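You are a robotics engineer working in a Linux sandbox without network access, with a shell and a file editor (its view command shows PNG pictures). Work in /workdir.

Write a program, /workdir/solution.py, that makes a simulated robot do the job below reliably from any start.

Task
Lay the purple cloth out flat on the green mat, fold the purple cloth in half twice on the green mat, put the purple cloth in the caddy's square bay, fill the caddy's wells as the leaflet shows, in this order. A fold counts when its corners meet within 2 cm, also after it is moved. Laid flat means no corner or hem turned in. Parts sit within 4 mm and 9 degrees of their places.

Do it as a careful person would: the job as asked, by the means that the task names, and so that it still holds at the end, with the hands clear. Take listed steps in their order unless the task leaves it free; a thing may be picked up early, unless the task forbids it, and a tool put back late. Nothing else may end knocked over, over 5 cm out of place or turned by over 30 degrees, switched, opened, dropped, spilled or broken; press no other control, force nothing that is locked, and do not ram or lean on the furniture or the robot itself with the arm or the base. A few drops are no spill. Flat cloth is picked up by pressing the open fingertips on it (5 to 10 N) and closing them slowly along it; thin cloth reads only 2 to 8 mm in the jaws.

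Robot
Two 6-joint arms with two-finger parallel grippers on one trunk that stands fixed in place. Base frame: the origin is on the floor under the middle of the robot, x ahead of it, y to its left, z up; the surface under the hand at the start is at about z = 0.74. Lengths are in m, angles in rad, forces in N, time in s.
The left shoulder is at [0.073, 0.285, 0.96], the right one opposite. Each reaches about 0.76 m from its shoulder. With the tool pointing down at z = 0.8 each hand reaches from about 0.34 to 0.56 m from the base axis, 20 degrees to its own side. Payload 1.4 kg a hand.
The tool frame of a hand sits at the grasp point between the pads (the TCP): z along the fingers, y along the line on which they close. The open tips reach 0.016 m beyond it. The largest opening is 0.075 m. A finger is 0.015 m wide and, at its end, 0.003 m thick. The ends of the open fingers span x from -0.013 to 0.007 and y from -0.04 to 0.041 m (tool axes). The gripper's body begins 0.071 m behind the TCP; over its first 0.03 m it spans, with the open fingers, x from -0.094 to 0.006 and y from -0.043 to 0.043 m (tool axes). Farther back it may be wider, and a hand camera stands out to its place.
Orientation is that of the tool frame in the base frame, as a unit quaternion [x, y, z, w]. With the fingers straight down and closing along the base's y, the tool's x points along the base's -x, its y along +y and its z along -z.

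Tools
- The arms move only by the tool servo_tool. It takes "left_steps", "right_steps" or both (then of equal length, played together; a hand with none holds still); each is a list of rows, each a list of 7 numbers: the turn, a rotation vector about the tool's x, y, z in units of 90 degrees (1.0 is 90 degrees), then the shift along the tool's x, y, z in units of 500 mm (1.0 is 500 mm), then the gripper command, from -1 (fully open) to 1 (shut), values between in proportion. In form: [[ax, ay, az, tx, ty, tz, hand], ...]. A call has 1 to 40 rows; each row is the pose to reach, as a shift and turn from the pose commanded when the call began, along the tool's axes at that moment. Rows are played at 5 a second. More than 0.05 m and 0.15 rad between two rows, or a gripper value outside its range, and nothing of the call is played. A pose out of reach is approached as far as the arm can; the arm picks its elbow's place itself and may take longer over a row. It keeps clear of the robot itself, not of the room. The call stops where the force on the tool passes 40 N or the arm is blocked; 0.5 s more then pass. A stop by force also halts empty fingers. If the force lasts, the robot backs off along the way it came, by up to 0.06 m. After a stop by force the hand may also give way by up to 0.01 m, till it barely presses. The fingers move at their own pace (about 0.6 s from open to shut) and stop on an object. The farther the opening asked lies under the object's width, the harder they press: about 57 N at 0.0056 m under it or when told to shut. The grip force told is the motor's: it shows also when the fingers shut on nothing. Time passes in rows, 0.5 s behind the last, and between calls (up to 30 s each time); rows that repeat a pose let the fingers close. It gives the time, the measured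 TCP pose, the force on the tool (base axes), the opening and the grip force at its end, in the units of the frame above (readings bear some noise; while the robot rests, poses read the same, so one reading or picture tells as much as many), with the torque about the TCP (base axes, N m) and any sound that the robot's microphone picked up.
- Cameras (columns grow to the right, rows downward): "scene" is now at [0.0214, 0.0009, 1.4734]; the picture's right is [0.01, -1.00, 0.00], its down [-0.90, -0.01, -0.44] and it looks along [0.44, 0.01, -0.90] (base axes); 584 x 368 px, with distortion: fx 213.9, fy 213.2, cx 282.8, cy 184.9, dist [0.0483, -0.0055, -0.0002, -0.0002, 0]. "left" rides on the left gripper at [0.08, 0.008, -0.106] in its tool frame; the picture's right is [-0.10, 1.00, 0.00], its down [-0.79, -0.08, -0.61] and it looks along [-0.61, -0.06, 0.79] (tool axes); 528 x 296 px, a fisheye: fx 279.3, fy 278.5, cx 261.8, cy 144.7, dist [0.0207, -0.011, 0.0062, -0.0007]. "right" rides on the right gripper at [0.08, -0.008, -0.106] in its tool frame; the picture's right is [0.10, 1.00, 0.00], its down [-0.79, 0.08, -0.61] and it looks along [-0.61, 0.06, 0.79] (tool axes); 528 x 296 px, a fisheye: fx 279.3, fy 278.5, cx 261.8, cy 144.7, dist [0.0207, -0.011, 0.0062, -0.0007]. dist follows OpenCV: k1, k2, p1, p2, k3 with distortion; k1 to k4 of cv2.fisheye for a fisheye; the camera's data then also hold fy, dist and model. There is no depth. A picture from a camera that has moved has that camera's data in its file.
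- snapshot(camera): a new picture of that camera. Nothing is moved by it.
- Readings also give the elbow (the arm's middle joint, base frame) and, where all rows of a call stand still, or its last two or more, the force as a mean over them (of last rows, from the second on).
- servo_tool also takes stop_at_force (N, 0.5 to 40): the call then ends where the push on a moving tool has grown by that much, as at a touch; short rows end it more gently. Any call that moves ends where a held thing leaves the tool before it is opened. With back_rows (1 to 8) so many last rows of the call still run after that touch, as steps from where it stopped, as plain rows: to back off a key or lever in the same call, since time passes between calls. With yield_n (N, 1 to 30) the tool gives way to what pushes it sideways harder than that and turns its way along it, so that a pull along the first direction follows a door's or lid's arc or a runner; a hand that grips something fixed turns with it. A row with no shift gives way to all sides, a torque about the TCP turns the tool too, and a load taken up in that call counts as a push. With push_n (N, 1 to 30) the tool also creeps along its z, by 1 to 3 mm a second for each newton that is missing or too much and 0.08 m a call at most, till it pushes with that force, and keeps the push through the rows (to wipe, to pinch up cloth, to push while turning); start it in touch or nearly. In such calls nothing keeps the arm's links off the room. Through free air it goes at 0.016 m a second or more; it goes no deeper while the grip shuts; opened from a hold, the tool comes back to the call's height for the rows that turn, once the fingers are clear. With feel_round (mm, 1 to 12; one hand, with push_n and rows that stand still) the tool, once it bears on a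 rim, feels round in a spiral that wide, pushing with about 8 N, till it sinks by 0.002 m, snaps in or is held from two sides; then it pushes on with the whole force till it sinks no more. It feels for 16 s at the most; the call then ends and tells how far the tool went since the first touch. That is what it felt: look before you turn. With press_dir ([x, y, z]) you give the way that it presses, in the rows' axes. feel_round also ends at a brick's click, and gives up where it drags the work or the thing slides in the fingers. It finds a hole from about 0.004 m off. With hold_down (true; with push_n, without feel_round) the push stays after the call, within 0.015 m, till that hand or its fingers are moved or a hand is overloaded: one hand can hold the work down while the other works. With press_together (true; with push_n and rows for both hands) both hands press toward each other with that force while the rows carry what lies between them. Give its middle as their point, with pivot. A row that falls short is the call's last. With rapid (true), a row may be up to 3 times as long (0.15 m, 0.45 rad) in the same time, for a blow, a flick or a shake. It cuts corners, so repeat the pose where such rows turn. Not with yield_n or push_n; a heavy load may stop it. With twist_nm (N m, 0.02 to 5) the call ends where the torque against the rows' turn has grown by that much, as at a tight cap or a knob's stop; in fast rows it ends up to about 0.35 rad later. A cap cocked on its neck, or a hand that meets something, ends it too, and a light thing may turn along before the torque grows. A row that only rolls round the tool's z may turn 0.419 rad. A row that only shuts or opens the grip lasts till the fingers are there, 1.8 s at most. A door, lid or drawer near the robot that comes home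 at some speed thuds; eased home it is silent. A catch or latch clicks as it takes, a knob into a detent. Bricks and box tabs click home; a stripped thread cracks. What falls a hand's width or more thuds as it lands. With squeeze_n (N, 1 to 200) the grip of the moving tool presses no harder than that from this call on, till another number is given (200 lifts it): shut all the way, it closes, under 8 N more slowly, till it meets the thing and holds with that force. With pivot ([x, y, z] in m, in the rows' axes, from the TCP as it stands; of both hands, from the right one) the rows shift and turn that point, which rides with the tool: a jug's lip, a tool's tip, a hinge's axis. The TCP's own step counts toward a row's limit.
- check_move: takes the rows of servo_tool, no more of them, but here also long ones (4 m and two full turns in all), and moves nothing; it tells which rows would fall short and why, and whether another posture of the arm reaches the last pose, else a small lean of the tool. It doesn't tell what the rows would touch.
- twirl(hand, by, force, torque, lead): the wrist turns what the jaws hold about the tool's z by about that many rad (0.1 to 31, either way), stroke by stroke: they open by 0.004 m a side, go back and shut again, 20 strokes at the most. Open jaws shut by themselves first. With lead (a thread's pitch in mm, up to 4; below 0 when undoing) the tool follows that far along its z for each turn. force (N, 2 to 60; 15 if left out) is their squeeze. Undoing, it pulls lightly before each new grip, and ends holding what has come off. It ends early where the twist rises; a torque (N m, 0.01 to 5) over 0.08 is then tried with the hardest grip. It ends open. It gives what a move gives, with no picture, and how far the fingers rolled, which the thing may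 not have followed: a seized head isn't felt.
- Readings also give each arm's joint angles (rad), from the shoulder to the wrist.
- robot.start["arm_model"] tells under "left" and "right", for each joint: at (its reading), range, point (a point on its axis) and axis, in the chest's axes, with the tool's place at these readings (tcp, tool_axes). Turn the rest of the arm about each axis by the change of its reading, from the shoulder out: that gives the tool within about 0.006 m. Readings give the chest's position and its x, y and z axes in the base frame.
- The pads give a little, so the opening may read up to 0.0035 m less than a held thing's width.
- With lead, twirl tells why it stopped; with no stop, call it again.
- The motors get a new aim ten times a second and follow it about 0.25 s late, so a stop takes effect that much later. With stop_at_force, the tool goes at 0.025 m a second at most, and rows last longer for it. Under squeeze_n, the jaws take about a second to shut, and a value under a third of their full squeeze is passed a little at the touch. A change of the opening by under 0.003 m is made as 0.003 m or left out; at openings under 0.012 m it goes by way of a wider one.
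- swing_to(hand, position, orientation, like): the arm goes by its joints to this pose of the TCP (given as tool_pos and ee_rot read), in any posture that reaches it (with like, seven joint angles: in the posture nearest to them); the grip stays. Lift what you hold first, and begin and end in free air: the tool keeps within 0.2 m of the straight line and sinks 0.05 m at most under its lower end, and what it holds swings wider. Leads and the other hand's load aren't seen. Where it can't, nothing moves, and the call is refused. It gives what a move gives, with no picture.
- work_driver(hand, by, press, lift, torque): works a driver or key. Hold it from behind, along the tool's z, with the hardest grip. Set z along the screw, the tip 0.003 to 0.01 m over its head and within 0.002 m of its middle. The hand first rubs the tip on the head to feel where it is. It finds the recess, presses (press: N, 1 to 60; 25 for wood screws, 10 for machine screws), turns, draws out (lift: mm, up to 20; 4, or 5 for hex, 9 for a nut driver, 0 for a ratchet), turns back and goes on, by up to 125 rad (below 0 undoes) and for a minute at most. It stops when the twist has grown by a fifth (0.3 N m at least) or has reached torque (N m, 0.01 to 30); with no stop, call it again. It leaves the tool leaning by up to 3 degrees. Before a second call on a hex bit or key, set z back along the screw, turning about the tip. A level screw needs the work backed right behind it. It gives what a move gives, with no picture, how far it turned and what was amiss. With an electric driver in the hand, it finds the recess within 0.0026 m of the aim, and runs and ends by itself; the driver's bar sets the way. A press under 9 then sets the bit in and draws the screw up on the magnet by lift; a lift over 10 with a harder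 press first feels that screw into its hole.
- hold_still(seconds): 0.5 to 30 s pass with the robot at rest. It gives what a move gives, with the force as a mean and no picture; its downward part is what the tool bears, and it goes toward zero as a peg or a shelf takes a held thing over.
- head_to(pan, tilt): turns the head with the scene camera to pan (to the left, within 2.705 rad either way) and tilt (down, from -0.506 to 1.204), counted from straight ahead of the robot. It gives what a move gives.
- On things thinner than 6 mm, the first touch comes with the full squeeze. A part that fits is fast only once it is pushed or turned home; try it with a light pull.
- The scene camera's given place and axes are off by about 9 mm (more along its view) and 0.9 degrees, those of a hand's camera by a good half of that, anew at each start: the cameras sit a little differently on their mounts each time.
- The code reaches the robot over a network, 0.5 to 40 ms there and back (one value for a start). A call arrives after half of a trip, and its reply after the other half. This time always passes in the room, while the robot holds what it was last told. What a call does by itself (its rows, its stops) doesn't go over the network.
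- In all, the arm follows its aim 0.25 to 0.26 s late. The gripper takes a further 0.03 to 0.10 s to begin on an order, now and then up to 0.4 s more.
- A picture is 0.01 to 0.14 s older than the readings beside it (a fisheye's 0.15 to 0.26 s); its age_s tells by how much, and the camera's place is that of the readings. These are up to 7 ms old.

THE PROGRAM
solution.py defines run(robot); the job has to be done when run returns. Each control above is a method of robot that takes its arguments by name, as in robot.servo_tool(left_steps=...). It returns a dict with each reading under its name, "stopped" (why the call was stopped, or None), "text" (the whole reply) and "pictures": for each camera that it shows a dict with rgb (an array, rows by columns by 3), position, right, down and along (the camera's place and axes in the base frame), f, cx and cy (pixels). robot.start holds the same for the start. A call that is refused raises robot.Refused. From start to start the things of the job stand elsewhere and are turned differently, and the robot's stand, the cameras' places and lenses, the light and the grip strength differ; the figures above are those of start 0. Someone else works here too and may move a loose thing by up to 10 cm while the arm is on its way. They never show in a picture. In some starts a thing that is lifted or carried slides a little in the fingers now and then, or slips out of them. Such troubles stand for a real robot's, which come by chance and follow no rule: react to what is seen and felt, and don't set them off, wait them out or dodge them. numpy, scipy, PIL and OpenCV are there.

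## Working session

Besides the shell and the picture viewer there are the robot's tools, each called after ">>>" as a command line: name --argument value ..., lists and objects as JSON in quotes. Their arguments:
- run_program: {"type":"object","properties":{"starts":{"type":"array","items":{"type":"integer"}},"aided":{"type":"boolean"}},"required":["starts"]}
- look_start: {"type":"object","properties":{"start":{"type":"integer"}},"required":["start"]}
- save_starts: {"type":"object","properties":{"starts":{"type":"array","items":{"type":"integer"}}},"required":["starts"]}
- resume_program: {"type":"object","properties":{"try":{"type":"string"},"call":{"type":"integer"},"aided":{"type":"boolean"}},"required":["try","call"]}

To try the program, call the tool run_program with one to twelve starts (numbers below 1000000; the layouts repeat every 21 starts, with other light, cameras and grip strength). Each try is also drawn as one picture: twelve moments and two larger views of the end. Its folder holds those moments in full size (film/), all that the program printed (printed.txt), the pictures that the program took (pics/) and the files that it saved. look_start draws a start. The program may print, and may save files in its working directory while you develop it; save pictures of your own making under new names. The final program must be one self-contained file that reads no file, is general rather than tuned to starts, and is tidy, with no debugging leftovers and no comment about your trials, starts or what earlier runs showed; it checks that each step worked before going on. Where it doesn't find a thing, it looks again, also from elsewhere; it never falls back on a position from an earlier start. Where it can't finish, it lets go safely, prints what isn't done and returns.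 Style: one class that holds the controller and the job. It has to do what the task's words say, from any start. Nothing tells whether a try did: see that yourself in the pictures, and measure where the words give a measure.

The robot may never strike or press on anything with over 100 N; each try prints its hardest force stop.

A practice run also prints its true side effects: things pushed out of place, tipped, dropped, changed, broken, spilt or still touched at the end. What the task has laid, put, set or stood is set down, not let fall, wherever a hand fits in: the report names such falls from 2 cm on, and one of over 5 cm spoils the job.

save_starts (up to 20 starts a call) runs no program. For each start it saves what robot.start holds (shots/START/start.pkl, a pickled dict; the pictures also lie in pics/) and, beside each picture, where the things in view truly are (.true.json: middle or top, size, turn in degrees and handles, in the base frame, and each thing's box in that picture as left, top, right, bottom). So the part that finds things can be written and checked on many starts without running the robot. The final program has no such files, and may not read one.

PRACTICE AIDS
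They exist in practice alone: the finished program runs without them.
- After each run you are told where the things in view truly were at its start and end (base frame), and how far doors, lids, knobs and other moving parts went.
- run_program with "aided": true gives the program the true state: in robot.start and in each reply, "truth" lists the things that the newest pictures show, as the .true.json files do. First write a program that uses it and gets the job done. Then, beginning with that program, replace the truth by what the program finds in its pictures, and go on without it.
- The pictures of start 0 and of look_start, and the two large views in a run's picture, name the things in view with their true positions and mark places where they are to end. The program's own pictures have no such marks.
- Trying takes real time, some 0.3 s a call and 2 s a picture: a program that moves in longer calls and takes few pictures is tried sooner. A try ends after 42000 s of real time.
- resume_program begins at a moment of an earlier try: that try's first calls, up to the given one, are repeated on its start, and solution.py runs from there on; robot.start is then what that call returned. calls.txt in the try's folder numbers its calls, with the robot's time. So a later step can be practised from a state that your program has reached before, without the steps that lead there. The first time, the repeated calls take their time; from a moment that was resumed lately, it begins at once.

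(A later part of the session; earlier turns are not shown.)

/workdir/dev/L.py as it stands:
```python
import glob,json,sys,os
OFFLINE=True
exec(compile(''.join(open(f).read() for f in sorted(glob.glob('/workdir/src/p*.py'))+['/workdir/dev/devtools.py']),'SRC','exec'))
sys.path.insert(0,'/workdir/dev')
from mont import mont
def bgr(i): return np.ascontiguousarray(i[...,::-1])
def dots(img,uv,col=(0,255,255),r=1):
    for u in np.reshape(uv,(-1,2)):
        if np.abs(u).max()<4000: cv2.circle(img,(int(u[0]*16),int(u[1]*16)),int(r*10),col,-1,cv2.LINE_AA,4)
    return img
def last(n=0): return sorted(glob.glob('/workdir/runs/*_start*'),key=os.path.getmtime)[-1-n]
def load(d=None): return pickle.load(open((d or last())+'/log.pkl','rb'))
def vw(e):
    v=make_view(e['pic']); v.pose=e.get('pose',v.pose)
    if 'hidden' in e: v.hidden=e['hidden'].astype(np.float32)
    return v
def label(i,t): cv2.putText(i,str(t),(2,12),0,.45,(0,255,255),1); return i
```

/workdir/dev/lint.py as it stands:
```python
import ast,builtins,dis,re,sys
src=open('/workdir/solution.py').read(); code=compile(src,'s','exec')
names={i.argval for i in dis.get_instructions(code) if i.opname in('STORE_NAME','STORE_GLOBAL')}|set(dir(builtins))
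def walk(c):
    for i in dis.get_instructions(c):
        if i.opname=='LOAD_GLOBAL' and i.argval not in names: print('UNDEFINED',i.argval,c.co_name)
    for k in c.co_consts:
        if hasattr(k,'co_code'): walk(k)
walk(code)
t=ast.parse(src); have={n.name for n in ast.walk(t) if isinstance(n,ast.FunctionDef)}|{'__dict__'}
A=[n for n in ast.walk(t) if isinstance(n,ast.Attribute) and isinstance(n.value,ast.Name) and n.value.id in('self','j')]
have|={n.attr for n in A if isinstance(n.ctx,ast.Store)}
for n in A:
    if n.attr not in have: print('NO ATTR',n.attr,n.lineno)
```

```bash
cd /workdir; cat src/p3_ctl.py src/p3z_world.py
```

```text
class Packer:
    """Controls the two arms and does the job with them."""

    def __init__(self, robot):
        self.robot = robot
        self.reply = robot.start
        self.command = {hand: self.joints(hand) for hand in SIDE}
        self.adrift = set(SIDE)
        self.opening = {hand: FULL_OPENING for hand in SIDE}
        self.errors = {hand: np.zeros(len(ARM_SPREAD)) for hand in SIDE}
        self.mount = {hand: camera_on_tool(hand, np.zeros(6)) for hand in SIDE}
        self.sightings = {hand: [] for hand in SIDE}
        self.scene_change = np.zeros(6)
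        self.pan = self.gaze = None
        self.mat = self.sheet = None
        self.caddy = None
        self.feet = {}
        self.filled = []

    # ---- Moving the arms ---------------------------------------------------------------
    def read_pose(self, hand):
        return (np.array(self.reply[hand + "_tool_pos"], float),
                Rotation.from_quat(self.reply[hand + "_ee_rot"]).as_matrix())

    def joints(self, hand):
        return inverse(hand, self.read_pose(hand))[0]

    def pose(self, hand):
        """The true place of the fingertips and the tool's true axes, as far as they are known."""
        point, axes = true_pose(hand, self.joints(hand), self.errors[hand])
        return point + axes @ TIP, axes

    def width(self, hand):
        return self.reply[hand + "_gripper_width"]

    def solve(self, hand, pose):
        """The joint readings at which the fingertips are truly at `pose`, and the reach left over."""
        goal = reading = pose[0] - pose[1] @ TIP, pose[1]
        for _ in range(3):
            q = inverse(hand, reading)[0]
            read, true = forward(hand, q), true_pose(hand, q, self.errors[hand])
            reading = goal[0] + read[0] - true[0], read[1] @ true[1].T @ goal[1]
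        return inverse(hand, reading)

    def reach(self, hand, tip, axes, spare=0.08, give=0.0):
        """The pose with the fingertips at `tip` that the arm can take with the least change of `axes`.

        Where no axes will do, the tips may fall short by up to `give`.
        """
        q = self.solve(hand, (tip, axes))[0]
        read, true = forward(hand, q), true_pose(hand, q, self.errors[hand])
        across, stretch = towards(bearing(hand, tip) - np.pi / 2), unit(np.cross(axes[:, 2], tip - arm_base(hand)))
        for lean, hinge in product(np.arange(0, 1.5, 0.02), (stretch, -across, across)):
            trial = turn(lean * hinge) @ axes
            for _ in range(2):
                q, margin = inverse(hand, (tip - trial @ TIP + read[0] - true[0], read[1] @ true[1].T @ trial))
                trial = trial @ about_z(SIDE[hand] * (q[5] - np.clip(q[5], -MOST_ROLL, MOST_ROLL)))
            if margin > spare - 0.05 and clear_of_robot((tip, trial)) and self.solve(hand, (tip, trial))[1] > spare:
                return tip, trial
        if give > 0:
            return self.reach(hand, tip + 0.006 * unit(arm_base(hand) + [0.3, 0, 0] - tip), axes, spare, give - 0.006)
        raise Trouble(f"the {hand} hand cannot reach {np.round(tip, 2).tolist()}")

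    def elbow_room(self, hand, pose):
        """How far the middle of the arm would stay from that of the other arm."""
        other = "left" if hand == "right" else "right"
        return cdist(arm_points(hand, self.solve(hand, pose)[0]), arm_points(other, self.joints(other))).min()

    def play(self, commands, openings=None, **options):
        """Plays equally long lists of joint commands. Tells whether they ran to their end."""
        count = len(next(iter(commands.values())))
        table = {hand: np.c_[np.r_[[self.command[hand]], rows],
                             np.r_[self.opening[hand],
                                   np.broadcast_to((openings or {}).get(hand, self.opening[hand]), count)]]
                 for hand, rows in commands.items()}
        strides = np.zeros(count)
        for hand, rows in table.items():
            poses = [forward(hand, row)[:2] for row in rows]
            strides = np.maximum(strides, [stride(a, b, 0.047, 0.142) for a, b in zip(poses, poses[1:])])
        times = np.concatenate([np.linspace(i, i + 1, int(size) + 2)[1:] for i, size in enumerate(strides)])
        for chunk in np.array_split(times, (len(times) + 39) // 40):
            steps = {}
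            for hand, rows in table.items():
                point, axes, _ = forward(hand, self.command[hand])
                rows = np.array([np.interp(chunk, np.arange(count + 1), column) for column in rows.T]).T
                steps[hand + "_steps"] = [
                    np.r_[turn_of(axes.T @ pose[1]) / (np.pi / 2), axes.T @ (pose[0] - point) / 0.5,
                          np.clip(1 - 2 * row[6] / FULL_OPENING, -1, 1)].tolist()
                    for row, pose in ((row, forward(hand, row)) for row in rows)]
                self.command[hand], self.opening[hand] = rows[-1, :6], rows[-1, 6]
            self.reply = self.robot.servo_tool(**steps, **options)
            cut_short = self.reply["stopped"] or any("out of reach" in key for key in self.reply)
            if cut_short or "push_n" in options:
                self.command.update({hand: self.joints(hand) for hand in commands})
                self.adrift |= set(commands)
            if cut_short:
                return False
        return True

    def drive(self, paths, openings=None, rest=0, **options):
        """Takes the joints along their paths, leading each by as much as its friction holds it back."""
        commands = {}
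        for hand, path in paths.items():
            last = self.joints(hand)
            lead, commands[hand] = self.command[hand] - last, []
            for q in list(path) + [path[-1]] * rest:
                lead, last = np.clip(lead + 3 * (q - last), -JOINT_LAG, JOINT_LAG), q
                commands[hand].append(q + lead)
        return self.play(commands, openings, **options)

    def follow(self, routes, step=0.03, openings=None, rest=0, adapt=False, **options):
        """Moves the fingertips in straight lines, the hands passing their n-th poses together.

        With `adapt` the hands lean and roll away from the given axes where their reach calls for it.
        """
        paths, last = {hand: [] for hand in routes}, {hand: self.pose(hand) for hand in routes}
        for stage in zip(*routes.values()):
            goals = dict(zip(routes, stage))
            count = 1 + int(max(stride(last[hand], goals[hand], step, min(0.12, 6 * step)) for hand in goals))
            for hand, goal in goals.items():
                poses = [between(last[hand], goal, (i + 1) / count) for i in range(count)]
                paths[hand] += [self.solve(hand, self.reach(hand, *pose, give=0.03) if adapt else pose)[0]
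                                for pose in poses]
            last = goals
        return self.drive(paths, openings, rest, **options)

    def swing(self, goals, openings=None, rest=0):
        """Moves the hands through free air, each joint turning evenly."""
        ends = {hand: (self.joints(hand), self.solve(hand, goal)[0]) for hand, goal in goals.items()}
        count = 1
        for hand in goals:
            poses = [forward(hand, q)[:2] for q in np.linspace(*ends[hand], 9)]
            count = max(count, 1 + int(8 * max(stride(a, b, 0.045, 0.135) for a, b in zip(poses, poses[1:]))))
        return self.drive({hand: np.linspace(*ends[hand], count + 1)[1:] for hand in goals}, openings, rest)

    def settle(self, goals, tolerance=0.0015, tries=3):
        """Works off what the joints' friction leaves between the fingertips and their goal points."""
        for _ in range(tries):
            commands = {}
            for hand, goal in goals.items():
                miss, (point, axes), q = goal - self.pose(hand)[0], self.read_pose(hand), self.joints(hand)
                if np.linalg.norm(miss) > tolerance:
                    change = inverse(hand, (point + miss, axes))[0] - q
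                    slack = np.maximum(JOINT_LAG - np.sign(change) * (self.command[hand] - q), 0)
                    commands[hand] = [self.command[hand] + change + 0.8 * slack * np.clip(change / 0.002, -1, 1)]
            if not commands or not self.play(commands):
                return

    def press(self, hands, force=7.0):
        """Lowers fingertips that are about to touch till they bear on what lies under them."""
        heights = {hand: np.inf for hand in hands}
        for _ in range(8):
            commands = {}
            for hand, before in heights.items():
                heights[hand], push = self.pose(hand)[0][2], self.reply[hand + "_force"][2]
                if push < force or (push < 2 * force and before - heights[hand] > 0.0012):
                    point, axes, _ = forward(hand, self.command[hand])
                    depth = np.clip(0.0015 * (force - push), 0.003, 0.008)
                    commands[hand] = [inverse(hand, (point - depth * UP, axes))[0]]
            if not commands or not self.play(commands):
                return

    def grip(self, openings, rows=1, **options):
        widths = {hand: np.linspace(self.opening[hand], end, rows + 1)[1:] for hand, end in openings.items()}
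        return self.play({hand: [self.command[hand]] * rows for hand in openings}, widths, **options)

    def rise(self, *hands, z=0.9):
        """Lifts the hands clear, and there pins down any command that a stop has left unknown."""
        poses = {hand: self.pose(hand) for hand in hands}
        routes = {hand: [(at_height(tip, z), axes)] for hand, (tip, axes) in poses.items() if tip[2] < z - 0.01}
        if routes:
            self.follow(routes, 0.03, adapt=True)
        for hand in sorted(self.adrift & set(hands)):
            q = self.joints(hand)
            with suppress(self.robot.Refused):
                self.reply = self.robot.swing_to(
                    hand=hand, position=list(self.reply[hand + "_tool_pos"]),
                    orientation=list(self.reply[hand + "_ee_rot"]), like=list(self.reply[hand + "_joint angles"]))
                self.command[hand] = q
                self.adrift.remove(hand)

    def park(self, *hands):
        """Takes the hands out of the scene camera's sight."""
        hands = hands or tuple(SIDE)
        self.rise(*hands)
        self.swing({hand: (arm_base(hand) + [0.02, 0.23 * SIDE[hand], 0.015], tool_axes(1.48 * SIDE[hand], 0.1))
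                    for hand in hands}, {hand: FULL_OPENING for hand in hands})

    # ---- Looking -----------------------------------------------------------------------
    def snapshot(self, camera):
        return make_view(self.robot.snapshot(camera=camera)["pictures"][camera])

    def landmarks(self, eye, reach, caddy=True):
        edges = mat_edges(self.mat)
        if caddy and self.caddy is not None and reach < 8 and np.linalg.norm(eye[:2] - self.caddy[:2]) < 0.42:
            edges += caddy_edges(self.caddy, eye, [i for i in range(len(WELLS)) if i not in self.filled])
        return edges

    def turn_head(self, pan):
        if pan != self.pan:
            self.robot.head_to(pan=float(pan), tilt=1.0)
            self.reply, self.pan = self.robot.hold_still(seconds=0.5), pan

    def scene(self, aside=0.0):
        """A picture from the head, registered on the mat."""
        self.turn_head(self.gaze + aside)
        view = self.snapshot("scene")
        given = view.pose

        def pose_for(change):
            return compose(given, nudged((np.zeros(3), np.eye(3)), self.scene_change + change))

        change, _, count = fit_edges(view, pose_for, lambda eye, reach: mat_edges(self.mat),
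                                     np.array([0.002] * 3 + [0.004] * 3), (4, 2.5))
        view.pose = pose_for(change if count > 30 else np.zeros(6))
        return view

    def look(self, hand, learn=True, caddy=True):
        """A picture from a resting hand, registered on the mat and the caddy."""
        self.reply = self.robot.hold_still(seconds=0.5)
        view = self.snapshot(hand)
        self.register(hand, view, learn, caddy)
        return view

    def register(self, hand, view, learn=True, caddy=True, coarse=False):
        mount = self.mount[hand]
        if not hasattr(view, "joints"):
            read_axes = view.pose[1] @ camera_on_tool(hand, np.zeros(6))[1].T
            view.joints = inverse(hand, (self.read_pose(hand)[0], read_axes))[0]
            view.opening = self.width(hand)
        view.hidden = np.maximum(view.hidden, hand_mask(view, mount, view.opening))
        tool = true_pose(hand, view.joints, self.errors[hand])
        spread, reaches = np.array([0.0025] * 3 + [0.007] * 3), (7, 4, 2.5)
        if coarse:
            spread, reaches = np.array([0.015] * 3 + [0.05] * 3), (45, 30, 18, 10, 6, 3, 2.5)
        change, weight, view.support = fit_edges(
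            view, lambda change: compose(nudged(tool, change), mount),
            lambda eye, reach: self.landmarks(eye, reach, caddy), spread, reaches)
        view.tool = nudged(tool, change)
        view.pose = compose(view.tool, mount)
        if learn and view.support >= 25:
            certainty = np.linalg.inv(4 * np.linalg.inv(weight + np.diag(spread ** -2.0) / 50)
                                      + np.diag([0.0008] * 3 + [0.002] * 3) ** 2)
            self.sightings[hand].append((view.joints, view.tool, np.linalg.cholesky(certainty).T))
            self.fit_arm(hand)

    def fit_arm(self, hand):
        errors = self.errors[hand]
        for _ in range(3):
            slopes, misses = [np.diag(1 / ARM_SPREAD)], [-errors / ARM_SPREAD]
            for q, seen, weight in self.sightings[hand][-40:]:
                pose, slope = true_pose(hand, q, errors, slopes=True)
                miss = weight @ np.r_[seen[0] - pose[0], turn_of(seen[1] @ pose[1].T)]
                trust = 1 / np.sqrt(1 + miss @ miss / 12)
                slopes.append(trust * weight @ slope)
                misses.append(trust * miss)
            errors = errors + np.linalg.lstsq(np.concatenate(slopes), np.concatenate(misses), rcond=None)[0]
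        self.errors[hand] = errors

    def viewpoint(self, hand, target, away=0.3, roll=0.0, lowest=0.88, slant=None):
        """A reachable pose from which the hand's camera sees `target` just clear of the fingertips."""
        facing, options = bearing(hand, target), []
        eye, lens = self.mount[hand]
        sight = unit(lens @ [0, -0.27, 1])
        for lean in np.arange(-0.7, 0.75, 0.05):
            for extra in np.arange(0, 0.2, 0.02):
                axes = tool_axes(facing, lean, roll)
                point = target - axes @ (eye + (away + extra) * sight)
                if point[2] >= lowest and point[0] > 0.2 and distance(hand, point) > 0.17 and inverse(hand, (point, axes))[1] > 0.15:
                    tilt = np.arccos(-(axes @ sight)[2])
                    options.append((abs(tilt - (slant or 0)) + 3 * extra, len(options), (point + axes @ TIP, axes)))
                    break
        return min(options)[2] if options else None

    def find_mat(self):
        """Turns the head till the mat is found, then centres it between mat and caddy."""
        for pan in (0.0, 0.6, -0.6):
            self.turn_head(pan)
            view = self.snapshot("scene")
            steps = np.arange(-1.0, 1.0, 0.004)
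            points = grid((0, 0, 0), steps[steps > 0.05], steps, MAT_Z)
            green = cv2.morphologyEx((sample(view.green, project(view, points)) > 0.5).astype(np.uint8),
                                     cv2.MORPH_OPEN, np.ones((5, 5), np.uint8))
            count, labels, stats, _ = cv2.connectedComponentsWithStats(green)
            if count < 2 or stats[1:, 4].max() * 0.004 ** 2 < 0.08:
                continue
            patch = points[labels == 1 + stats[1:, 4].argmax()]
            yaw = wrap(np.radians(cv2.minAreaRect(patch[:, :2].astype(np.float32))[2]), np.pi / 2)
            square = local(patch, (0, 0, yaw))
            middle = place([square[:, 0].max() - MAT_HALF, square[:, 1].min() + MAT_HALF, 0], (0, 0, yaw))
            self.mat = np.r_[middle[:2], yaw]
            self.gaze = heading(place([0, -0.2, TABLE_Z], self.mat))
            self.turn_head(self.gaze)
            view = self.snapshot("scene")
            given, frame = view.pose, self.mat

            def pose_for(change):
                eye, axes = compose(given, nudged((np.zeros(3), np.eye(3)), change))
                moved = frame + change[6:]
                return place(local(eye, moved), frame), about_z(-change[8]) @ axes

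            change, _, count = fit_edges(view, pose_for, lambda eye, reach: mat_edges(frame),
                                         np.array([0.007] * 3 + [0.01] * 3 + [0.05, 0.05, 0.1]), (12, 7, 4, 2.5))
            if count > 60:
                self.mat, self.scene_change = frame + change[6:], change[:6]
                return
        raise Trouble("the green mat is not to be seen")

    def calibrate(self, hand):
        """Learns how the camera sits on the hand and how the arm errs, from views of the mat."""
        corner = place([-0.08, -0.1 if hand == "left" else -0.22, MAT_Z], self.mat)
        shots = [(corner, 0.36, 0.0, 0.6), (corner, 0.36, 1.0, 0.6), (corner, 0.36, -1.0, 0.6),
                 (place([0.18, -0.2, MAT_Z], self.mat), 0.3, 0.0, 0.8),
                 (place([0.16, 0.16 if hand == "left" else -0.2, MAT_Z], self.mat), 0.3, 0.5 * SIDE[hand], 0.5),
                 (place([-0.15, -0.2, MAT_Z], self.mat), 0.3, -0.4, 0.3)]
        views = []
        for target, away, roll, slant in shots:
            pose = self.viewpoint(hand, target, away, roll, 0.9, slant)
            if pose is not None:
                self.swing({hand: pose}, {hand: 0.0 if len(views) % 2 else FULL_OPENING}, rest=2)
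                view = self.snapshot(hand)
                read_axes = view.pose[1] @ camera_on_tool(hand, np.zeros(6))[1].T
                view.joints, view.opening = inverse(hand, (self.read_pose(hand)[0], read_axes))[0], self.width(hand)
                views.append(view)
        shift, spread = np.zeros(6), np.array([0.004] * 3 + [0.006] * 3)
        for reach in (22, 12, 6, 3, 2):
            matches = [(view, *match_edges(view, finger_edges(view.opening), reach, camera_on_tool(hand, shift)))
                       for view in views]

            def misfit(trial):
                mount = camera_on_tool(hand, trial)
                return np.concatenate([((project(view, points, mount) - pixels) * normals).sum(1) * 4 / reach
                                       for view, points, pixels, normals in matches] + [trial / spread])

            shift = least_squares(misfit, shift, loss="soft_l1", x_scale=spread).x
        self.mount[hand] = camera_on_tool(hand, shift)
        for coarse in (True, True, False):
            self.sightings[hand] = []
            for view in views:
                self.register(hand, view, caddy=False, coarse=coarse)
        if len(self.sightings[hand]) < 3:
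            raise Trouble(f"the {hand} hand's camera does not find the mat")
        return views

    # ---- The things on the table -------------------------------------------------------
    def fit_caddy(self, view, spread, reaches):
        """Moves the caddy's frame onto its edges in a picture. Gives the number of edge points that agree."""
        frame, given = self.caddy, view.pose
        wells = [i for i in range(len(WELLS)) if i not in self.filled]

        def pose_for(change):
            return place(local(given[0], frame + change), frame), about_z(-change[2]) @ given[1]

        change, _, count = fit_edges(view, pose_for, lambda eye, reach: caddy_edges(frame, eye, wells),
                                     np.array([spread, spread, 6 * spread]), reaches)
        if count >= 20:
            self.caddy = frame + change
            self.feet.update({part: self.well(part) for part in PARTS if part.well in self.filled})
        return count

    def well(self, part):
        return place(at_height(WELLS[part.well], WELL_Z), self.caddy)

    def survey_table(self):
        """Finds the caddy and the loose parts from the head."""
        self.park()
        for aside in (0.0, -0.5, 0.4):
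            view = self.scene(aside)
            self.caddy = caddy_guess(view, self.mat)
            if self.caddy is not None:
                self.fit_caddy(view, 0.005, (3, 2.5, 2.5))
                self.find_parts([view])
                return view
        raise Trouble("the caddy is not to be seen")

    def find_parts(self, views):
        """Gives each loose part the place at which it fits all these pictures best, the clearest part first."""
        feet = grid(self.mat, np.arange(-0.32, 0.2, 0.004), np.arange(-0.8, 0.22, 0.004), TABLE_Z).reshape(-1, 3)
        inside = local(feet, self.caddy)
        feet = feet[(inside[:, 0] < -CADDY_HALF[0]) | (np.abs(inside[:, 1]) > CADDY_HALF[1] + 0.15 * (inside[:, 0] > 0.12))]
        misfits = {part: np.mean([part_misfit(view, part, feet) for view in views], 0)
                   for part in PARTS if part.well not in self.filled}
        while misfits:
            part = min(misfits, key=lambda part: misfits[part].min())
            self.feet[part] = feet[misfits.pop(part).argmin()]
            for other, misfit in misfits.items():
                misfit[np.linalg.norm(feet - self.feet[part], axis=1) < part.radius + other.radius - 0.004] = 1

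    def clearance(self, pose, opening, without=None):
        """How far the fingers, and how far the rest of the hand, stay from the things on the table."""
        gaps = []
        for points, fingers in zip(hand_points(round(opening, 3)), (True, False)):
            points = pose[0] + points @ pose[1].T
            inside = local(points, self.caddy)
            top = [CADDY_HALF[0], BAY_MIDDLE[1] - BAY_HALF, BLOCK_Z] if fingers else [*CADDY_HALF, WALL_Z]
            gap = [gap_to_box(inside, [*-CADDY_HALF, 0], top), points[:, 2] - TABLE_Z + fingers,
                   gap_to_box(inside - np.outer(inside[:, 2] - TABLE_Z, [0.35, 0, 0]), *LEAFLET_ROOM)]
            gap += [gap_to_part(points, part, foot) for part, foot in self.feet.items() if not (fingers and part is without)]
            gaps.append(np.min(gap))
        return gaps
```

```bash
cd /workdir; cat src/p4_cloth.py
```

```text
    # ---- Handling the cloth ------------------------------------------------------------
    def survey_cloth(self):
        """The cloth's outline as the head sees it with the hands out of the way."""
        self.park()
        for pan in (0.0, 0.5, -0.5):
            shape = cloth_shape(self.scene(pan), self.mat, np.arange(-0.36, 0.36, 0.002),
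                                np.arange(-0.72, 0.4, 0.002), CLOTH_Z)
            if shape is not None and shape.area > 0.005:
                return shape
        raise Trouble("the purple cloth is not to be seen")

    def steady_axes(self, hand, tip, axes, rise=0.06):
        """The axes nearest to the given ones that the hand can keep from above `tip` down to it."""
        for point in (tip - 0.012 * UP, tip + rise * UP):
            axes = self.reach(hand, point, axes, 0.12)[1]
        return axes

    def hover(self, goals, opening, rise=0.06):
        """Brings the hands over their poses from above."""
        self.rise(*goals, z=0.86)
        self.swing({hand: self.reach(hand, at_height(tip, 0.9), axes) for hand, (tip, axes) in goals.items()},
                   {hand: opening for hand in goals})
        self.follow({hand: [(tip + rise * UP, axes)] for hand, (tip, axes) in goals.items()}, adapt=True)

    def pinch(self, goals, force=7.0, clear=0.016):
        """Sets the open fingertips on the cloth and shuts them slowly."""
        above = {hand: (tip + clear * UP, axes) for hand, (tip, axes) in goals.items()}
        self.follow({hand: [pose] for hand, pose in above.items()}, 0.012)
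        self.settle({hand: pose[0] for hand, pose in above.items()}, 0.002)
        self.follow({hand: [pose] for hand, pose in goals.items()}, 0.01)
        if force:
            self.press(goals, force)
        self.grip({hand: 0.0 for hand in goals}, 4, squeeze_n=200)

    def holds_cloth(self, hand):
        return self.opening[hand] == 0 and self.width(hand) > 0.0008

    def carry(self, routes, step=0.02):
        done = self.follow(routes, step, adapt=True)
        if not all(self.holds_cloth(hand) for hand in routes):
            raise Trouble("the cloth slipped out of the fingers")
        if not done:
            raise Trouble("an arm was held up while it carried the cloth")

    def put_down_cloth(self):
        """Lays whatever the hands still hold of the cloth out on the mat and lets go."""
        holding = [hand for hand in SIDE if self.holds_cloth(hand)]
        empty = [hand for hand in SIDE if hand not in holding]
        if empty:
            self.grip({hand: max(0.03, self.opening[hand]) for hand in empty})
            self.park(*empty)
        if holding:
            routes = {}
            for hand in holding:
                tip, axes = self.pose(hand)
                y = 0.12 * SIDE[hand] * (len(holding) - 1)
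                stops = [[0.1, y, tip[2]], [-0.12, y, 0.765]] if tip[2] > 0.82 else [local(at_height(tip, 0.76), self.sheet)]
                routes[hand] = [(place(stop, self.sheet), axes) for stop in stops]
            self.follow(routes, 0.02, adapt=True)
            self.grip({hand: 0.03 for hand in holding}, 3)
            self.park(*holding)

    # ---- Laying the cloth flat ---------------------------------------------------------
    def choose_sheet(self):
        """The place on the mat at which both arms reach the open cloth best."""
        def strain(frame):
            far = max(distance(hand, place([0.16, 0.14 * side, 0], frame)) for hand, side in SIDE.items())
            near = {hand: place([-0.15, 0.15 * side, 0], frame) for hand, side in SIDE.items()}
            excess = [3 * (far - 0.76), distance("right", near["right"]) - 0.48, distance("left", near["right"]) - 0.45]
            excess += [0.6 * (0.33 - point[0]) for point in near.values()]
            return np.sum(np.maximum(excess, 0) ** 2) + 0.05 * np.sum((frame - self.mat) ** 2)

        steps = np.linspace(-0.048, 0.048, 9)
        return min((np.r_[place([x, y, 0], self.mat)[:2], self.mat[2]] for x, y in product(steps, steps)), key=strain)

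    def lies_flat(self, shape):
        corners = cloth_box(shape, self.mat[2])[2]
        sides = np.linalg.norm(corners - np.roll(corners, 1, 0), axis=1)
        diagonals = np.linalg.norm(corners[:2] - corners[2:], axis=1) / np.sqrt(2)
        return (sides.min() > 0.92 * CLOTH_SIDE and diagonals.min() > 0.94 * CLOTH_SIDE
                and shape.area > 0.91 * CLOTH_SIDE ** 2 and np.abs(local(corners, self.mat)[:, :2]).max() < MAT_HALF)

    def choose_hem(self, shape):
        """The corners, for the right and the left hand, that most likely end one free hem."""
        options = []
        for pair in combinations(shape.corners, 2):
            right, left = sorted(pair, key=lambda corner: corner.point @ towards(self.mat[2] + 2.0))
            length = np.linalg.norm(right.point - left.point)
            if abs(length / CLOTH_SIDE - 0.96) < 0.1 and max(distance("right", right.point), distance("left", left.point)) < 0.72:
                shadow = hem_shadow(shape.view, right.point, left.point)
                height = RAISED_Z if shadow > 0.28 else CLOTH_Z
                options.append((shadow - 2 * (right.share + left.share),
                                {"right": corner_at(right, height), "left": corner_at(left, height)}))
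        return max(options, key=lambda option: option[0])[1] if options else None

    def inspect_corner(self, hand, corner):
        """The corner as the hand sees it from over the cloth, where it stands out against the table."""
        sight = towards(heading(corner.point - corner.eye)) + 0.7 * corner.outward
        roll = np.clip(wrap(heading(sight) - bearing(hand, corner.point)), -1.4, 1.4)
        self.rise(hand)
        self.swing({hand: self.viewpoint(hand, corner.point, 0.24, roll)}, {hand: FULL_OPENING})
        return corner_near(self.look(hand), corner.point, corner.outward, 0.025).point

    def expect_cloth(self, shape):
        """Makes sure that the cloth shows nowhere but where it lay when `shape` was taken."""
        view = self.scene()
        points = grid((*shape.middle[:2], 0), *[np.arange(-0.3, 0.3, 0.003)] * 2, CLOTH_Z)
        before, now = (sample(picture.purple, project(picture, points)) for picture in (shape.view, view))
        if (now > 0.5)[cv2.dilate(before, np.ones((5, 5), np.uint8)) == 0].sum() * 0.003 ** 2 > 0.0005:
            raise Trouble("the cloth has been moved")

    def plan_scoop(self, hand, point, inward, flipped):
        """The fingertips' way for slipping one finger under a raised corner, or None if there is no room."""
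        options = []
        for swivel, tilt, lean in product((0, -0.25, -0.5, 0.25), (0.7, 0.55), (0, 0.25, -0.25)):
            way, end = towards(inward + swivel), point + 0.022 * towards(inward)
            axes = self.steady_axes(hand, end + 0.012 * way, jaw_axes(inward + swivel, tilt, lean, flipped))
            middle = 0.015 * axes[:, 1] * np.sign(axes[:, 1] @ way)
            poses = [(end - back * way + lift * UP + middle, axes) for back, lift in
                     ((0.036, 0.012), (0.036, -0.014), (0.014, -0.014), (0.01, -0.003), (0, 0.001))]
            room = min(self.clearance(pose, 0.03)[1] for pose in poses[1:3])
            if room > 0.002:
                change = np.linalg.norm(turn_of(axes.T @ jaw_axes(inward, 0.7, 0, flipped)))
                options.append((change + 2 * abs(axes[2, 0]) + 60 * max(0.015 - room, 0), poses))
        return min(options, key=lambda option: option[0])[1] if options else None

    def take_corner(self, hand, point, inward, closing, flipped, check):
        """Takes hold of a loose corner: from the side if it lies on other layers, else from above."""
        raised = point[2] > CLOTH_Z + 0.005
        poses = self.plan_scoop(hand, point, closing, flipped) if raised and hand == "right" else None
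        if poses:
            self.hover({hand: poses[0]}, 0.03, 0.03)
            self.look(hand)
            check()
            self.follow({hand: poses[:1]}, 0.012)
            self.settle({hand: poses[0][0]}, 0.002)
            self.follow({hand: poses[1:]}, 0.006)
            self.grip({hand: 0.0}, 4, squeeze_n=200)
        else:
            tip = at_height(point + (0.012 if raised else 0.017) * towards(inward), max(point[2] - 0.016, MAT_Z))
            for lean in np.arange(0, 0.6, 0.05):
                axes = turn(lean * towards(bearing(hand, tip) - np.pi / 2)) @ jaw_axes(closing, 0, 0, flipped)
                goal = {hand: (tip, self.steady_axes(hand, tip, axes))}
                if min(self.elbow_room(hand, (at_height(tip, z), goal[hand][1])) for z in (0.75, 0.82, 0.9)) > 0.145:
                    break
            self.hover(goal, 0.04)
            self.look(hand)
            check()
            self.pinch(goal, 0 if raised else 7.0, 0.028 if raised else 0.016)
        if not self.holds_cloth(hand):
            raise Trouble(f"the {hand} hand missed its corner of the cloth")

    def hem_hold(self, corners, flips):
        """How the hands hold a hem: each fingertips' place as seen from its middle (x into the cloth), and each flip."""
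        axes = about_z(heading(corners["left"] - corners["right"]) - np.pi / 2)
        hold = {}
        for hand, side in SIDE.items():
            x, y, _ = (self.pose(hand)[0] - corners[hand]) @ axes
            hold[hand] = np.array([np.clip(x, 0.008, 0.035), side * (CLOTH_SIDE / 2 - np.clip(-side * y, 0.005, 0.03)), 0]), flips[hand]
        return hold

    def carry_hem(self, hold, frame, stations, slack=0.0):
        """Carries the hem's middle through stations (x and z in `frame`, and the hands' tilt)."""
        routes = {hand: [(place([x, -slack * SIDE[hand], z] + spot, frame), jaw_axes(frame[2], tilt, 0, flipped))
                         for x, z, tilt in stations] for hand, (spot, flipped) in hold.items()}
        self.carry(routes)
        return {hand: route[-1][0] for hand, route in routes.items()}

    def spread(self, shape, hem):
        """Lifts the cloth by one hem till it hangs open, and draws it down onto the mat."""
        corners = {"left": self.inspect_corner("left", hem["left"])}
        self.park("left")
        corners["right"] = self.inspect_corner("right", hem["right"])
        facing, sheet, flips = heading(corners["left"] - corners["right"]) - np.pi / 2, self.sheet, {}
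        for hand, inward, closing in (("right", 0.7, 0.5), ("left", -1.2, 0.2)):
            end = place([-0.13, 0.14 * SIDE[hand], 0], sheet)
            flips[hand] = better_flipped(hand, (corners[hand], facing + closing), (end, sheet[2]))
            self.take_corner(hand, corners[hand], facing + inward, facing + closing, flips[hand],
                             lambda: self.expect_cloth(shape))
        hold = self.hem_hold(corners, flips)
        start = np.r_[(corners["right"] + corners["left"])[:2] / 2, sheet[2] + wrap(facing - sheet[2])]
        for gone, turned, z in ((0.15, 0, 0.86), (0.5, 0.45, 0.97), (1, 1, 1.06)):
            self.carry_hem(hold, start + (sheet - start) * [gone, gone, turned], [(-0.03 * gone, z, 0.4)], 0.006)
        far = max([0.11] + [x for x in np.arange(0.11, 0.161, 0.005) if all(
            distance(hand, place(spot + [x, 0, 0], sheet)) < 0.775 for hand, (spot, _) in hold.items())])
        self.carry_hem(hold, sheet, [(far, 1.04, 0.8)])
        self.reply = self.robot.hold_still(seconds=1.0)
        tips = self.carry_hem(hold, sheet, [(0.06, 0.975, 0.7), (-0.02, 0.905, 0.6), (-0.09, 0.83, 0.5), (-0.148, 0.752, 0.5)])
        self.settle(tips, 0.004, 1)
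        self.grip({hand: 0.03 for hand in SIDE}, 3)

    # ---- Folding -----------------------------------------------------------------------
    def fold_first(self, shape):
        """Lifts the near hem, lays the hanging cloth down from its other hem and brings the hems together."""
        sheet, _, seen = cloth_box(shape, self.mat[2])
        corners = {"right": seen[0], "left": seen[1]}
        inward = {hand: towards(sheet[2] - side * np.pi / 4) for hand, side in SIDE.items()}
        flips = {hand: better_flipped(hand, (corners[hand], sheet[2])) for hand in SIDE}

        def grips():
            tips = {hand: at_height(corners[hand] + 0.018 * inward[hand], MAT_Z) for hand in SIDE}
            return {hand: (tip, self.steady_axes(hand, tip, jaw_axes(sheet[2], 0, 0, flips[hand])))
                    for hand, tip in tips.items()}

        self.hover(grips(), 0.04)
        corners = {hand: corner_near(self.look(hand), corners[hand], -inward[hand]).point for hand in SIDE}
        self.pinch(grips())
        hold, sheet = self.hem_hold(corners, flips), self.sheet
        self.carry_hem(hold, sheet, [(-0.15, 0.8, 0.3), (-0.11, 1.05, 0.3), (-0.16, 1.045, 0.3)])
        self.reply = self.robot.hold_still(seconds=1.0)
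        self.carry_hem(hold, sheet, [(-0.07, 0.98, 0.3), (0.015, 0.89, 0.3), (-0.05, 0.86, 0.3)])
        lower = {hand: corner_near(self.look(hand), place([-0.12, 0.15 * side, CLOTH_Z], sheet), -inward[hand], 0.06).point
                 for hand, side in SIDE.items()}
        hem = np.r_[(lower["left"] + lower["right"])[:2] / 2, heading(lower["left"] - lower["right"]) - np.pi / 2]
        hem[:2] = place([0, -0.005, 0], hem)[:2]
        self.settle(self.carry_hem(hold, hem, [(0.04, 0.835, 0.4), (0.008, 0.79, 0.4), (0, 0.755, 0.4)]), 0.003, 2)
        self.grip({hand: 0.025 for hand in SIDE}, 2)

    def fold_second(self, shape):
        """Takes both layers at the strip's left end and lays them over onto its right end."""
        hand = "left"
        strip, _, seen = cloth_box(shape, self.mat[2])
        closing = strip[2] - np.pi / 2
        flipped = better_flipped(hand, (seen[1], closing), (seen[0], closing))
        ends = []
        for corner, side in ((seen[0], -1), (seen[1], 1)):
            tip = at_height(corner, MAT_Z)
            self.hover({hand: (tip, self.steady_axes(hand, tip, jaw_axes(closing, 0, 0, flipped)))}, 0.045, 0.07)
            ends.append(corner_near(self.look(hand), at_height(corner, 0.747), towards(strip[2] + side * 0.75 * np.pi)).point)
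        way = unit(ends[0] - ends[1])
        closing, across = heading(way), np.cross(UP, way)
        tip = at_height(ends[1] + 0.058 * across + 0.012 * way, MAT_Z)
        self.pinch({hand: (tip, self.steady_axes(hand, tip, jaw_axes(closing, 0, 0, flipped)))}, 8.0)
        start = self.pose(hand)[0]
        end = at_height(ends[0] + ((start - ends[1]) @ across + 0.005) * across - 0.046 * way, 0.765)
        self.carry({hand: [(start + (end - start) * (1 - np.cos(angle)) / 2 + 0.105 * np.sin(angle) * UP,
                            jaw_axes(closing, 0, 0, flipped)) for angle in np.linspace(0, np.pi, 13)[1:]]})
        self.settle({hand: end}, 0.002, 2)
        self.grip({hand: 0.03}, 3)
```

```bash
cd /workdir; cat dev/cl.py dev/e23.py mk.sh dbg.sh; cat variant.txt 2>/dev/null; ls; ls runs | tail -20
```

```text
import glob
def M(j,x,y,z=.742): return place([x,y,z],j.mat)
def mm(j,P): return np.round(local(P,j.mat)*1e3).astype(int).tolist()
def rep(j,h,tag=''):
    R=j.pose(h)[1]
    D(tag,h,'tip',mm(j,j.pose(h)[0]),'w %.1f'%(1e3*j.width(h)),'F',j.reply[h+'_force'],'y_z %.2f x_z %.2f'%(R[2,1],R[2,0]),'n',j.robot.n)
def variant(): return eval(open('/workdir/dev/variant.txt').read())
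def back(j,run,tag):
    restore(j,f'/workdir/runs/{run}/state_{tag}.pkl')
    for e in pickle.load(open(f'/workdir/runs/{run}/log.pkl','rb')): j.robot.truth.update({t['name']:t for t in e['truth'] or [] if 'cloth' not in t['name'] and t['name'] not in j.robot.truth})
def tc(j,tag):
    c=j.robot.truth['purple cloth']; P=np.round(local(c['own_corners'],true_mat(j))*1e3).astype(int)
    D(tag,P.tolist(),'open',c['lies_open'],'top',c['top_z']); return P
def hook(name,before=None,after=None):
    f=getattr(Packer,name)
    def g(j,*a,**k):
        if before: before(j,*a,**k)
        r=f(j,*a,**k)
        if after: after(j,r,*a,**k)
        return r
    setattr(Packer,name,g)
def who(): return [f.name for f in traceback.extract_stack() if f.name not in('g','<lambda>','who','look','scene','<dictcomp>','<listcomp>')][-1]
hook('look',after=lambda j,v,h,*a,**k: keep(j,v,who()+' '+h[0]+str(j.robot.n)))
hook('scene',after=lambda j,v,*a,**k: keep(j,v,'scene'+str(j.robot.n)))
hook('pinch',after=lambda j,r,g,*a: [rep(j,h,' pinched') for h in g])
def fold2(self,shape,v):
        hand = "left"
        strip, _, seen = cloth_box(shape, self.mat[2])
        closing = strip[2] - np.pi / 2
        flipped = better_flipped(hand, (seen[1], closing), (seen[0], closing))
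        ends = []
        for corner, side in ((seen[0], -1), (seen[1], 1)):
            tip = at_height(corner, MAT_Z)
            self.hover({hand: (tip, self.steady_axes(hand, tip, jaw_axes(closing, 0, 0, flipped)))}, 0.045, 0.07)
            ends.append(corner_near(self.look(hand), at_height(corner, 0.747), towards(strip[2] + side * 0.75 * np.pi)).point)
        way = unit(ends[0] - ends[1]); closing, across = heading(way), np.cross(UP, way)
        edge=at_height(ends[1]+v['o']*across,MAT_Z)
        R=self.steady_axes(hand,edge+.02*way,jaw_axes(closing,v['tilt'],0,flipped),.03); y=R[:,1]*np.sign(R[:,1]@way); w=(v['depth']+.007)/(y@way)
        tip=edge-.007*way+y*w/2
        self.follow({hand:[(tip+.035*UP,R)]},openings={hand:w},adapt=True); self.follow({hand:[(tip+.015*UP,R)]},.01); self.settle({hand:tip+.015*UP},.002)
        self.follow({hand:[(tip,R)]},.01); self.press([hand],7); rep(self,hand,' down')
        p,A,_=forward(hand,self.command[hand]); K=np.linspace(0,1,6)[1:]
        self.play({hand:[inverse(hand,(p+k*(y*w/2*[v['stay'],v['stay'],-1]),A))[0] for k in K]},{hand:w*(1-K)}); rep(self,hand,' bit')
        start = self.pose(hand)[0]; inset=(start-edge)@way; D(' inset %.3f'%inset,mm(self,ends))
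        end = at_height(ends[0] + ((start - ends[1]) @ across) * across - (inset+v['out']) * way, 0.768)
        P=[(start + (end - start) * (1 - np.cos(a)) / 2 + v['h'] * np.sin(a) * UP, jaw_axes(closing, np.interp(a,[0,1.5,3.2],[v['tilt'],v['end'],v['end']]), 0, flipped)) for a in np.linspace(0, np.pi, 13)[1:]]
        self.carry({hand:P[:6]}); keep(self,self.scene(),'Xtop'); tc(self,'top'); self.carry({hand:P[6:]})
        self.settle({hand: end}, 0.002, 2); keep(self,self.look(hand),'Xend'); tc(self,'end'); rep(self,hand)
        self.grip({hand: 0.03}, 3); self.rise(hand,z=.85); keep(self,self.look(hand),'Xafter')
def experiment(j):
    j.park(); j.find_mat(); V=variant(); v=min(V.items(),key=lambda e:np.linalg.norm(j.mat[:2]-e[0]))[1]; D(v)
    for h in SIDE: j.calibrate(h); j.park(h)
    j.survey_table(); j.sheet=j.choose_sheet()
    s=j.survey_cloth(); mark(j,'cal'); j.spread(s,j.choose_hem(s))
    s=j.survey_cloth(); tc(j,'laid %d'%j.lies_flat(s)); mark(j,'laid')
    j.fold_first(s); s=j.survey_cloth(); keep(j,s.view,'Xf1'); tc(j,'fold1'); mark(j,'fold1')
    fold2(j,s,v); s=j.survey_cloth(); tc(j,'fold2'); mark(j,'fold2')
#!/bin/bash
# usage: mk.sh [experiment file]
cd /workdir
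if [ -n "$1" ]; then cat src/p*.py dev/devtools.py "$@" > solution.py; else cat src/p*.py src/tail.py > solution.py; fi
python3 -m py_compile solution.py
python3 dev/lint.py
#!/bin/bash
cd /workdir; for d in $(ls -td runs/*_start*/ | head -${1:-1} | tac); do echo "== $d"; cat $d/dbg.txt | tr -d ,; done
__pycache__
dbg.sh
dev
mk.sh
pics
runs
shots
solution.py
src
start0
view
023_start11
023_start17
023_start19
023_start3
023_start6
024_start11
024_start19
024_start3
025_start3
026_start3
027_start3
028_start3
029_start3
030_start3
031_start11
031_start19
031_start24
032_start11
032_start17
032_start19
```

```bash
cd /workdir; cat dev/devtools.py dev/show.py dev/ed.py dev/variant.txt dev/lay.py; ls dev; cat dev/e15.py
```

```text
# ======== development harness ========
import pickle, os, sys, time, traceback
np.set_printoptions(precision=4,suppress=True,linewidth=170)
_dbg=open('dbg.txt','w') if not globals().get('OFFLINE') else sys.stdout
def D(*a): print(*a,file=_dbg,flush=True)
class Spy:
    def __init__(s,robot): s.r=robot; s.start=robot.start; s.Refused=robot.Refused; s.n=0; s.pics=[]; s.truth={}; s.take(robot.start); s.job=None
    def take(s,r):
        for t in r.get('truth') or []: s.truth[t['name']]=t
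    def __getattr__(s,k):
        def f(**a):
            r=getattr(s.r,k)(**a); s.n+=1; s.take(r)
            if k=='snapshot': s.pics.append(dict(n=s.n,cam=a['camera'],pic=r['pictures'][a['camera']],reply={k:v for k,v in s.job.reply.items() if k!='pictures'},truth=r.get('truth')))
            elif r.get('stopped') or any('out of reach' in x for x in r): D('  !',s.n,k,r.get('stopped'),[(x,r[x]) for x in r if 'out of reach' in x])
            return r
        return f
def state(j): return {k:({PARTS.index(p):f for p,f in v.items()} if k=='feet' else v) for k,v in j.__dict__.items() if k not in('robot','reply')}
def mark(j,tag):
    pickle.dump(state(j),open(f'state_{tag}.pkl','wb')); D('MARK',tag,j.robot.n,'t',round(j.reply['t']))
def restore(j,path):
    j.adrift=set(); j.__dict__.update(pickle.load(open(path,'rb')))
    j.feet={PARTS[i]:f for i,f in j.feet.items()}
    if j.gaze is None: j.gaze=j.pan=heading(place([0,-.2,0],j.mat))
    if 'aim' in j.__dict__: j.command={h:inverse(h,p)[0] for h,p in j.__dict__.pop('aim').items()}
def keep(j,view,tag=''):
    j.robot.pics[-1].update(pose=view.pose,tag=tag,hidden=view.hidden>0,tool=getattr(view,'tool',None),mat=j.mat,caddy=j.caddy); return view
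def true_mat(j):
    T=j.robot.truth; m=np.array(T['green mat']['top']); d=np.array(T["caddy's square bay"]['top'])-m
    if not hasattr(j,'tm'): j.tm=np.r_[m[:2],heading(d)-np.arctan2(-.479,.030)]
    return j.tm
def mine(j,P): return place(local(P,true_mat(j)),j.mat)
def cloth(j,tag=''):
    keep(j,j.scene(),tag); c=j.robot.truth.get('purple cloth')
    if c: D(tag,'corners',np.round(local(c['own_corners'],true_mat(j))*1e3).astype(int).tolist(),'open',c['lies_open'],'top',c['top_z']); return mine(j,c['own_corners'])
def run(robot):
    spy=Spy(robot); j=Packer(spy); spy.job=j
    try: experiment(j)
    except Exception as e: D('EXC',repr(e),[f'{f.name}:{f.lineno}' for f in traceback.extract_tb(e.__traceback__) if f.name not in('g','run')])
    pickle.dump(spy.pics,open('log.pkl','wb')); mark(j,'end'); robot.head_to(pan=2.5,tilt=-.4); robot.snapshot(camera='scene')
# show.py rundir|-|N(last N runs) cols scale [tag filter]: tagged pictures; scene pictures are cropped to the mat
from L import *
import re
d=sys.argv[1];ds=[last()] if d=='-' else [last(i) for i in range(int(d))][::-1] if d.isdigit() else sorted(glob.glob('/workdir/runs/'+d));ims=[]
for d in ds:
  for e in load(d):
    if not e.get('tag') or (len(sys.argv)>4 and not any(re.search(k,e['tag']) for k in sys.argv[4:])): continue
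    i=bgr(e['pic']['rgb'])
    if e['cam']=='scene':
        v=vw(e);c=project(v,place([-.03,-.12,.8],e['mat']));k=296/(v.focal[0]*.72)
        i=cv2.warpAffine(i,np.array([[k,0,264-k*c[0]],[0,k,148-k*c[1]]]),(528,296),flags=cv2.INTER_CUBIC)
    else: i=np.ascontiguousarray(i[::-1,::-1])
    ims.append(label(i,(d.split('/')[-1]+' ' if len(ds)>1 else '')+e['tag']))
mont(ims,int(sys.argv[2]),'/workdir/view/a.png',float(sys.argv[3]))
import glob
def sub(*pairs):
    for a,b in zip(pairs[::2],pairs[1::2]):
        hit=[f for f in glob.glob('/workdir/src/*.py') if a in open(f).read()]
        if not hit: print('MISSING:',a[:70])
        for f in hit: s=open(f).read(); open(f,'w').write(s.replace(a,b))
def cut(a,z,b):
    hit=[f for f in glob.glob('/workdir/src/*.py') if a in open(f).read()]
    assert len(hit)==1,(a,hit); s=open(hit[0]).read(); i=s.index(a); k=s.index(z,i+1) if z else len(s)
    open(hit[0],'w').write(s[:i]+b+s[k:])
{(.55,.08):dict(o=.075,tilt=.45,depth=.022,stay=1,out=.01,h=.115,end=-.5),(.35,.33):dict(o=.075,tilt=0.05,depth=.03,stay=0,out=.025,h=.115,end=-.6),(.57,.38):dict(o=.07,tilt=.45,depth=.022,stay=1,out=.01,h=.115,end=-.6)}
from L import *
def truth(s):
    t=json.load(open(f'/workdir/shots/{s}/pics/000_scene.true.json'))
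    return {x['name']:x for x in (t if isinstance(t,list) else t['things'])}
def matof(s):
    T=truth(s); m=np.array(T['green mat']['top']); d=np.array(T["caddy's square bay"]['top'])-m
    return np.r_[m[:2],heading(d)-np.arctan2(-.479,.030)]
if __name__=='__main__':
  for s in range(21):
    try: m=matof(s)
    except Exception as e: m=matof(s+21)
    P=lambda x,y: place([x,y,0],m)
    print(s,np.round(m,2),'R: nr %.2f mr %.2f fr %.2f nl %.2f nm %.2f'%tuple(distance('right',P(*p)) for p in[(-.21,-.21),(-.06,-.21),(.09,-.21),(-.21,.09),(-.21,-.06)]),' L: nr %.2f fr %.2f nl %.2f fl %.2f bay %.2f'%tuple(distance('left',P(*p)) for p in[(-.21,-.21),(.09,-.21),(-.21,.09),(.09,.09),(.03,-.479)]),'Rbay %.2f'%distance('right',P(.03,-.479)), 'nl x %.2f'%P(-.21,.09)[0])
  for roll in (0,.8,1.57):
    o=[]
    for lean in np.arange(0,1.4,.2):
        R=tool_axes(0,lean,roll); r=max(x for x in np.arange(.2,.9,.005) if inverse('right',(np.array([.06+x,-.3,.745])-R@TIP,R))[1]>.05); o.append(round(r,3))
    print(roll,o)
L.py
base.py
cl.py
devtools.py
e1.py
e10.py
e11.py
e12.py
e13.py
e14.py
e15.py
e16.py
e2.py
e20.py
e21.py
e22.py
e23.py
e3.py
e4.py
e5.py
e6.py
e7.py
e8.py
e9.py
ed.py
em.py
fing.py
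fing2.py
geo.py
kin0.py
lag.py
lay.py
lib.py
lint.py
mont.py
reg.py
show.py
t1.py
t2.py
t3.py
t4.py
t5.py
t6.py
t7.py
variant.txt
vis.py
def experiment(j):
    back(j,'017_start10','fold1'); y=j.mat[2]; h='left'
    A,B,C,Dd=cloth(j,''); ey=unit(at_height(C-Dd,0)); ex=np.cross(ey,UP); d=-ey; o=.06*ex; c=heading(d)
    t,R=pin(j,h,C+o,c,.18,.036,flip=1,tag='two'); o=((t-C)@ex+.003)*ex
    e=at_height(Dd+o-.046*d,.765); P=arc(t,e,.10)[1:]
    j.follow({h:[(p,jaw_axes(c,k,0,1)) for p,k in zip(P,np.linspace(.18,-.1,len(P)))]},.02,adapt=True); cloth(j,''); keep(j,j.look(h),'h'); rep(j,h)
    j.grip({h:.03},3); j.park(h); A,B,C,Dd=cloth(j,'fold2'); mark(j,'fold2')
    h='right'; d=unit(ex+ey); c=heading(d); s=(A+B+C+Dd)/4; s=s+d*min((P-s)@d for P in (A,B,C,Dd))
    p,R=pin(j,h,s,c,.3,.055,tag='four')
    R=jaw_axes(c,.1)
    j.follow({h:[(p+.05*d+.12*UP,R),(p+.1*d+.22*UP,R)]},.02,adapt=True); cloth(j,'lifted'); rep(j,h)
    c=y+np.pi/4; R=jaw_axes(c,.1); b=M(j,.03,-.479,0); d=about_z(c)[:,0]
    j.follow({h:[(M(j,0,-.3,.97),R),(b+.095*d+.96*UP,R)]},.02,adapt=True); cloth(j,'over'); mark(j,'over')
    j.follow({h:[(b+.095*d+.915*UP,R),(b-.04*d+.79*UP,jaw_axes(c,.3)),(b-.05*d+.762*UP,jaw_axes(c,.3))]},.015,adapt=True); cloth(j,''); keep(j,j.look(h),'h'); rep(j,h)
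    j.grip({h:.04},3); j.rise(h); keep(j,j.look(h),'h'); j.park(h); cloth(j,'stowed')
```

```bash
cd /workdir; ./dbg.sh 3; ls runs/032_start17 runs/032_start17/film; cat shots/0/*.true.json 2>/dev/null | head -c 3500; ls shots/0 shots/0/pics
```

```text
== runs/032_start19/
{'o': 0.075 'tilt': 0.05 'depth': 0.03 'stay': 0 'out': 0.025 'h': 0.115 'end': -0.6}
MARK cal 39 t 63
 pinched left tip [-213 -229 744] w 0.0 F [-0.4 1.1 1.7] y_z -0.41 x_z -0.13 n 67
EXC Trouble('the left hand missed its corner of the cloth') ['experiment:1380' 'spread:1225' 'take_corner:1198']
MARK end 67 t 110
== runs/032_start11/
{'o': 0.075 'tilt': 0.45 'depth': 0.022 'stay': 1 'out': 0.01 'h': 0.115 'end': -0.5}
MARK cal 39 t 61
 pinched left tip [-214 -235 746] w 3.8 F [0.2 -1.3 2.6] y_z -0.25 x_z -0.18 n 66
  ! 67 servo_tool None [('left hand out of reach approached as far as the arm can' 'row 6 (row 6: the arm would meet the other arm; short by 0.005 m and 0.017 rad)')]
EXC Trouble('an arm was held up while it carried the cloth') ['experiment:1380' 'spread:1230' 'carry_hem:1213' 'carry:1090']
MARK end 67 t 114
== runs/032_start17/
{'o': 0.07 'tilt': 0.45 'depth': 0.022 'stay': 1 'out': 0.01 'h': 0.115 'end': -0.6}
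MARK cal 40 t 61
 pinched left tip [-219 -237 744] w 3.9 F [-0.2 0.8 1.1] y_z 0.00 x_z 0.01 n 67
laid 1 [[-186 -198 744] [-214 91 747] [80 110 744] [115 -183 744]] open 0.97 top 0.749
MARK laid 78 t 136
 pinched left tip [-188 80 744] w 3.6 F [0.7 0.3 7.2] y_z -0.05 x_z 0.01 n 93
 pinched right tip [-168 -176 748] w 2.4 F [-2.9 -5.6 5.4] y_z -0.24 x_z -0.44 n 93
fold1 [[-190 -175 750] [-160 116 753] [-170 122 744] [-189 -176 744]] open 0.53 top 0.767
MARK fold1 107 t 193
 down left tip [-102 110 746] w 29.7 F [-0.1 1.1 7.5] y_z -0.30 x_z -0.15 n 124
 bit left tip [-99 110 746] w 6.6 F [3.8 5.9 11.0] y_z -0.28 x_z -0.18 n 125
 inset 0.008 [[-188 -174 747] [-170 122 747]]
top [[-190 -170 750] [-145 -80 850] [-171 -30 873] [-189 -176 745]] open 0.33 top 0.88
end [[-191 -170 750] [-178 -187 760] [-175 -161 789] [-189 -176 745]] open 0.27 top 0.789
 left tip [-116 -162 767] w 3.3 F [0.4 -1.1 -0.2] y_z 0.56 x_z 0.00 n 131
fold2 [[-191 -170 750] [-183 -186 757] [-184 -167 766] [-189 -176 744]] open 0.28 top 0.787
MARK fold2 138 t 228
MARK end 138 t 228
runs/032_start17:
calls.txt
dbg.txt
film
film.png
log.pkl
pics
printed.txt
solution.py
state_cal.pkl
state_end.pkl
state_fold1.pkl
state_fold2.pkl
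state_laid.pkl

runs/032_start17/film:
00_0s.png
01_9s.png
02_38s.png
03_59s.png
04_66s.png
05_89s.png
06_107s.png
07_136s.png
08_165s.png
09_193s.png
10_228s.png
11_230s.png
shots/0:
pics
start.pkl

shots/0/pics:
000_left.json
000_left.png
000_left.true.json
000_right.json
000_right.png
000_right.true.json
000_scene.json
000_scene.png
000_scene.true.json
```

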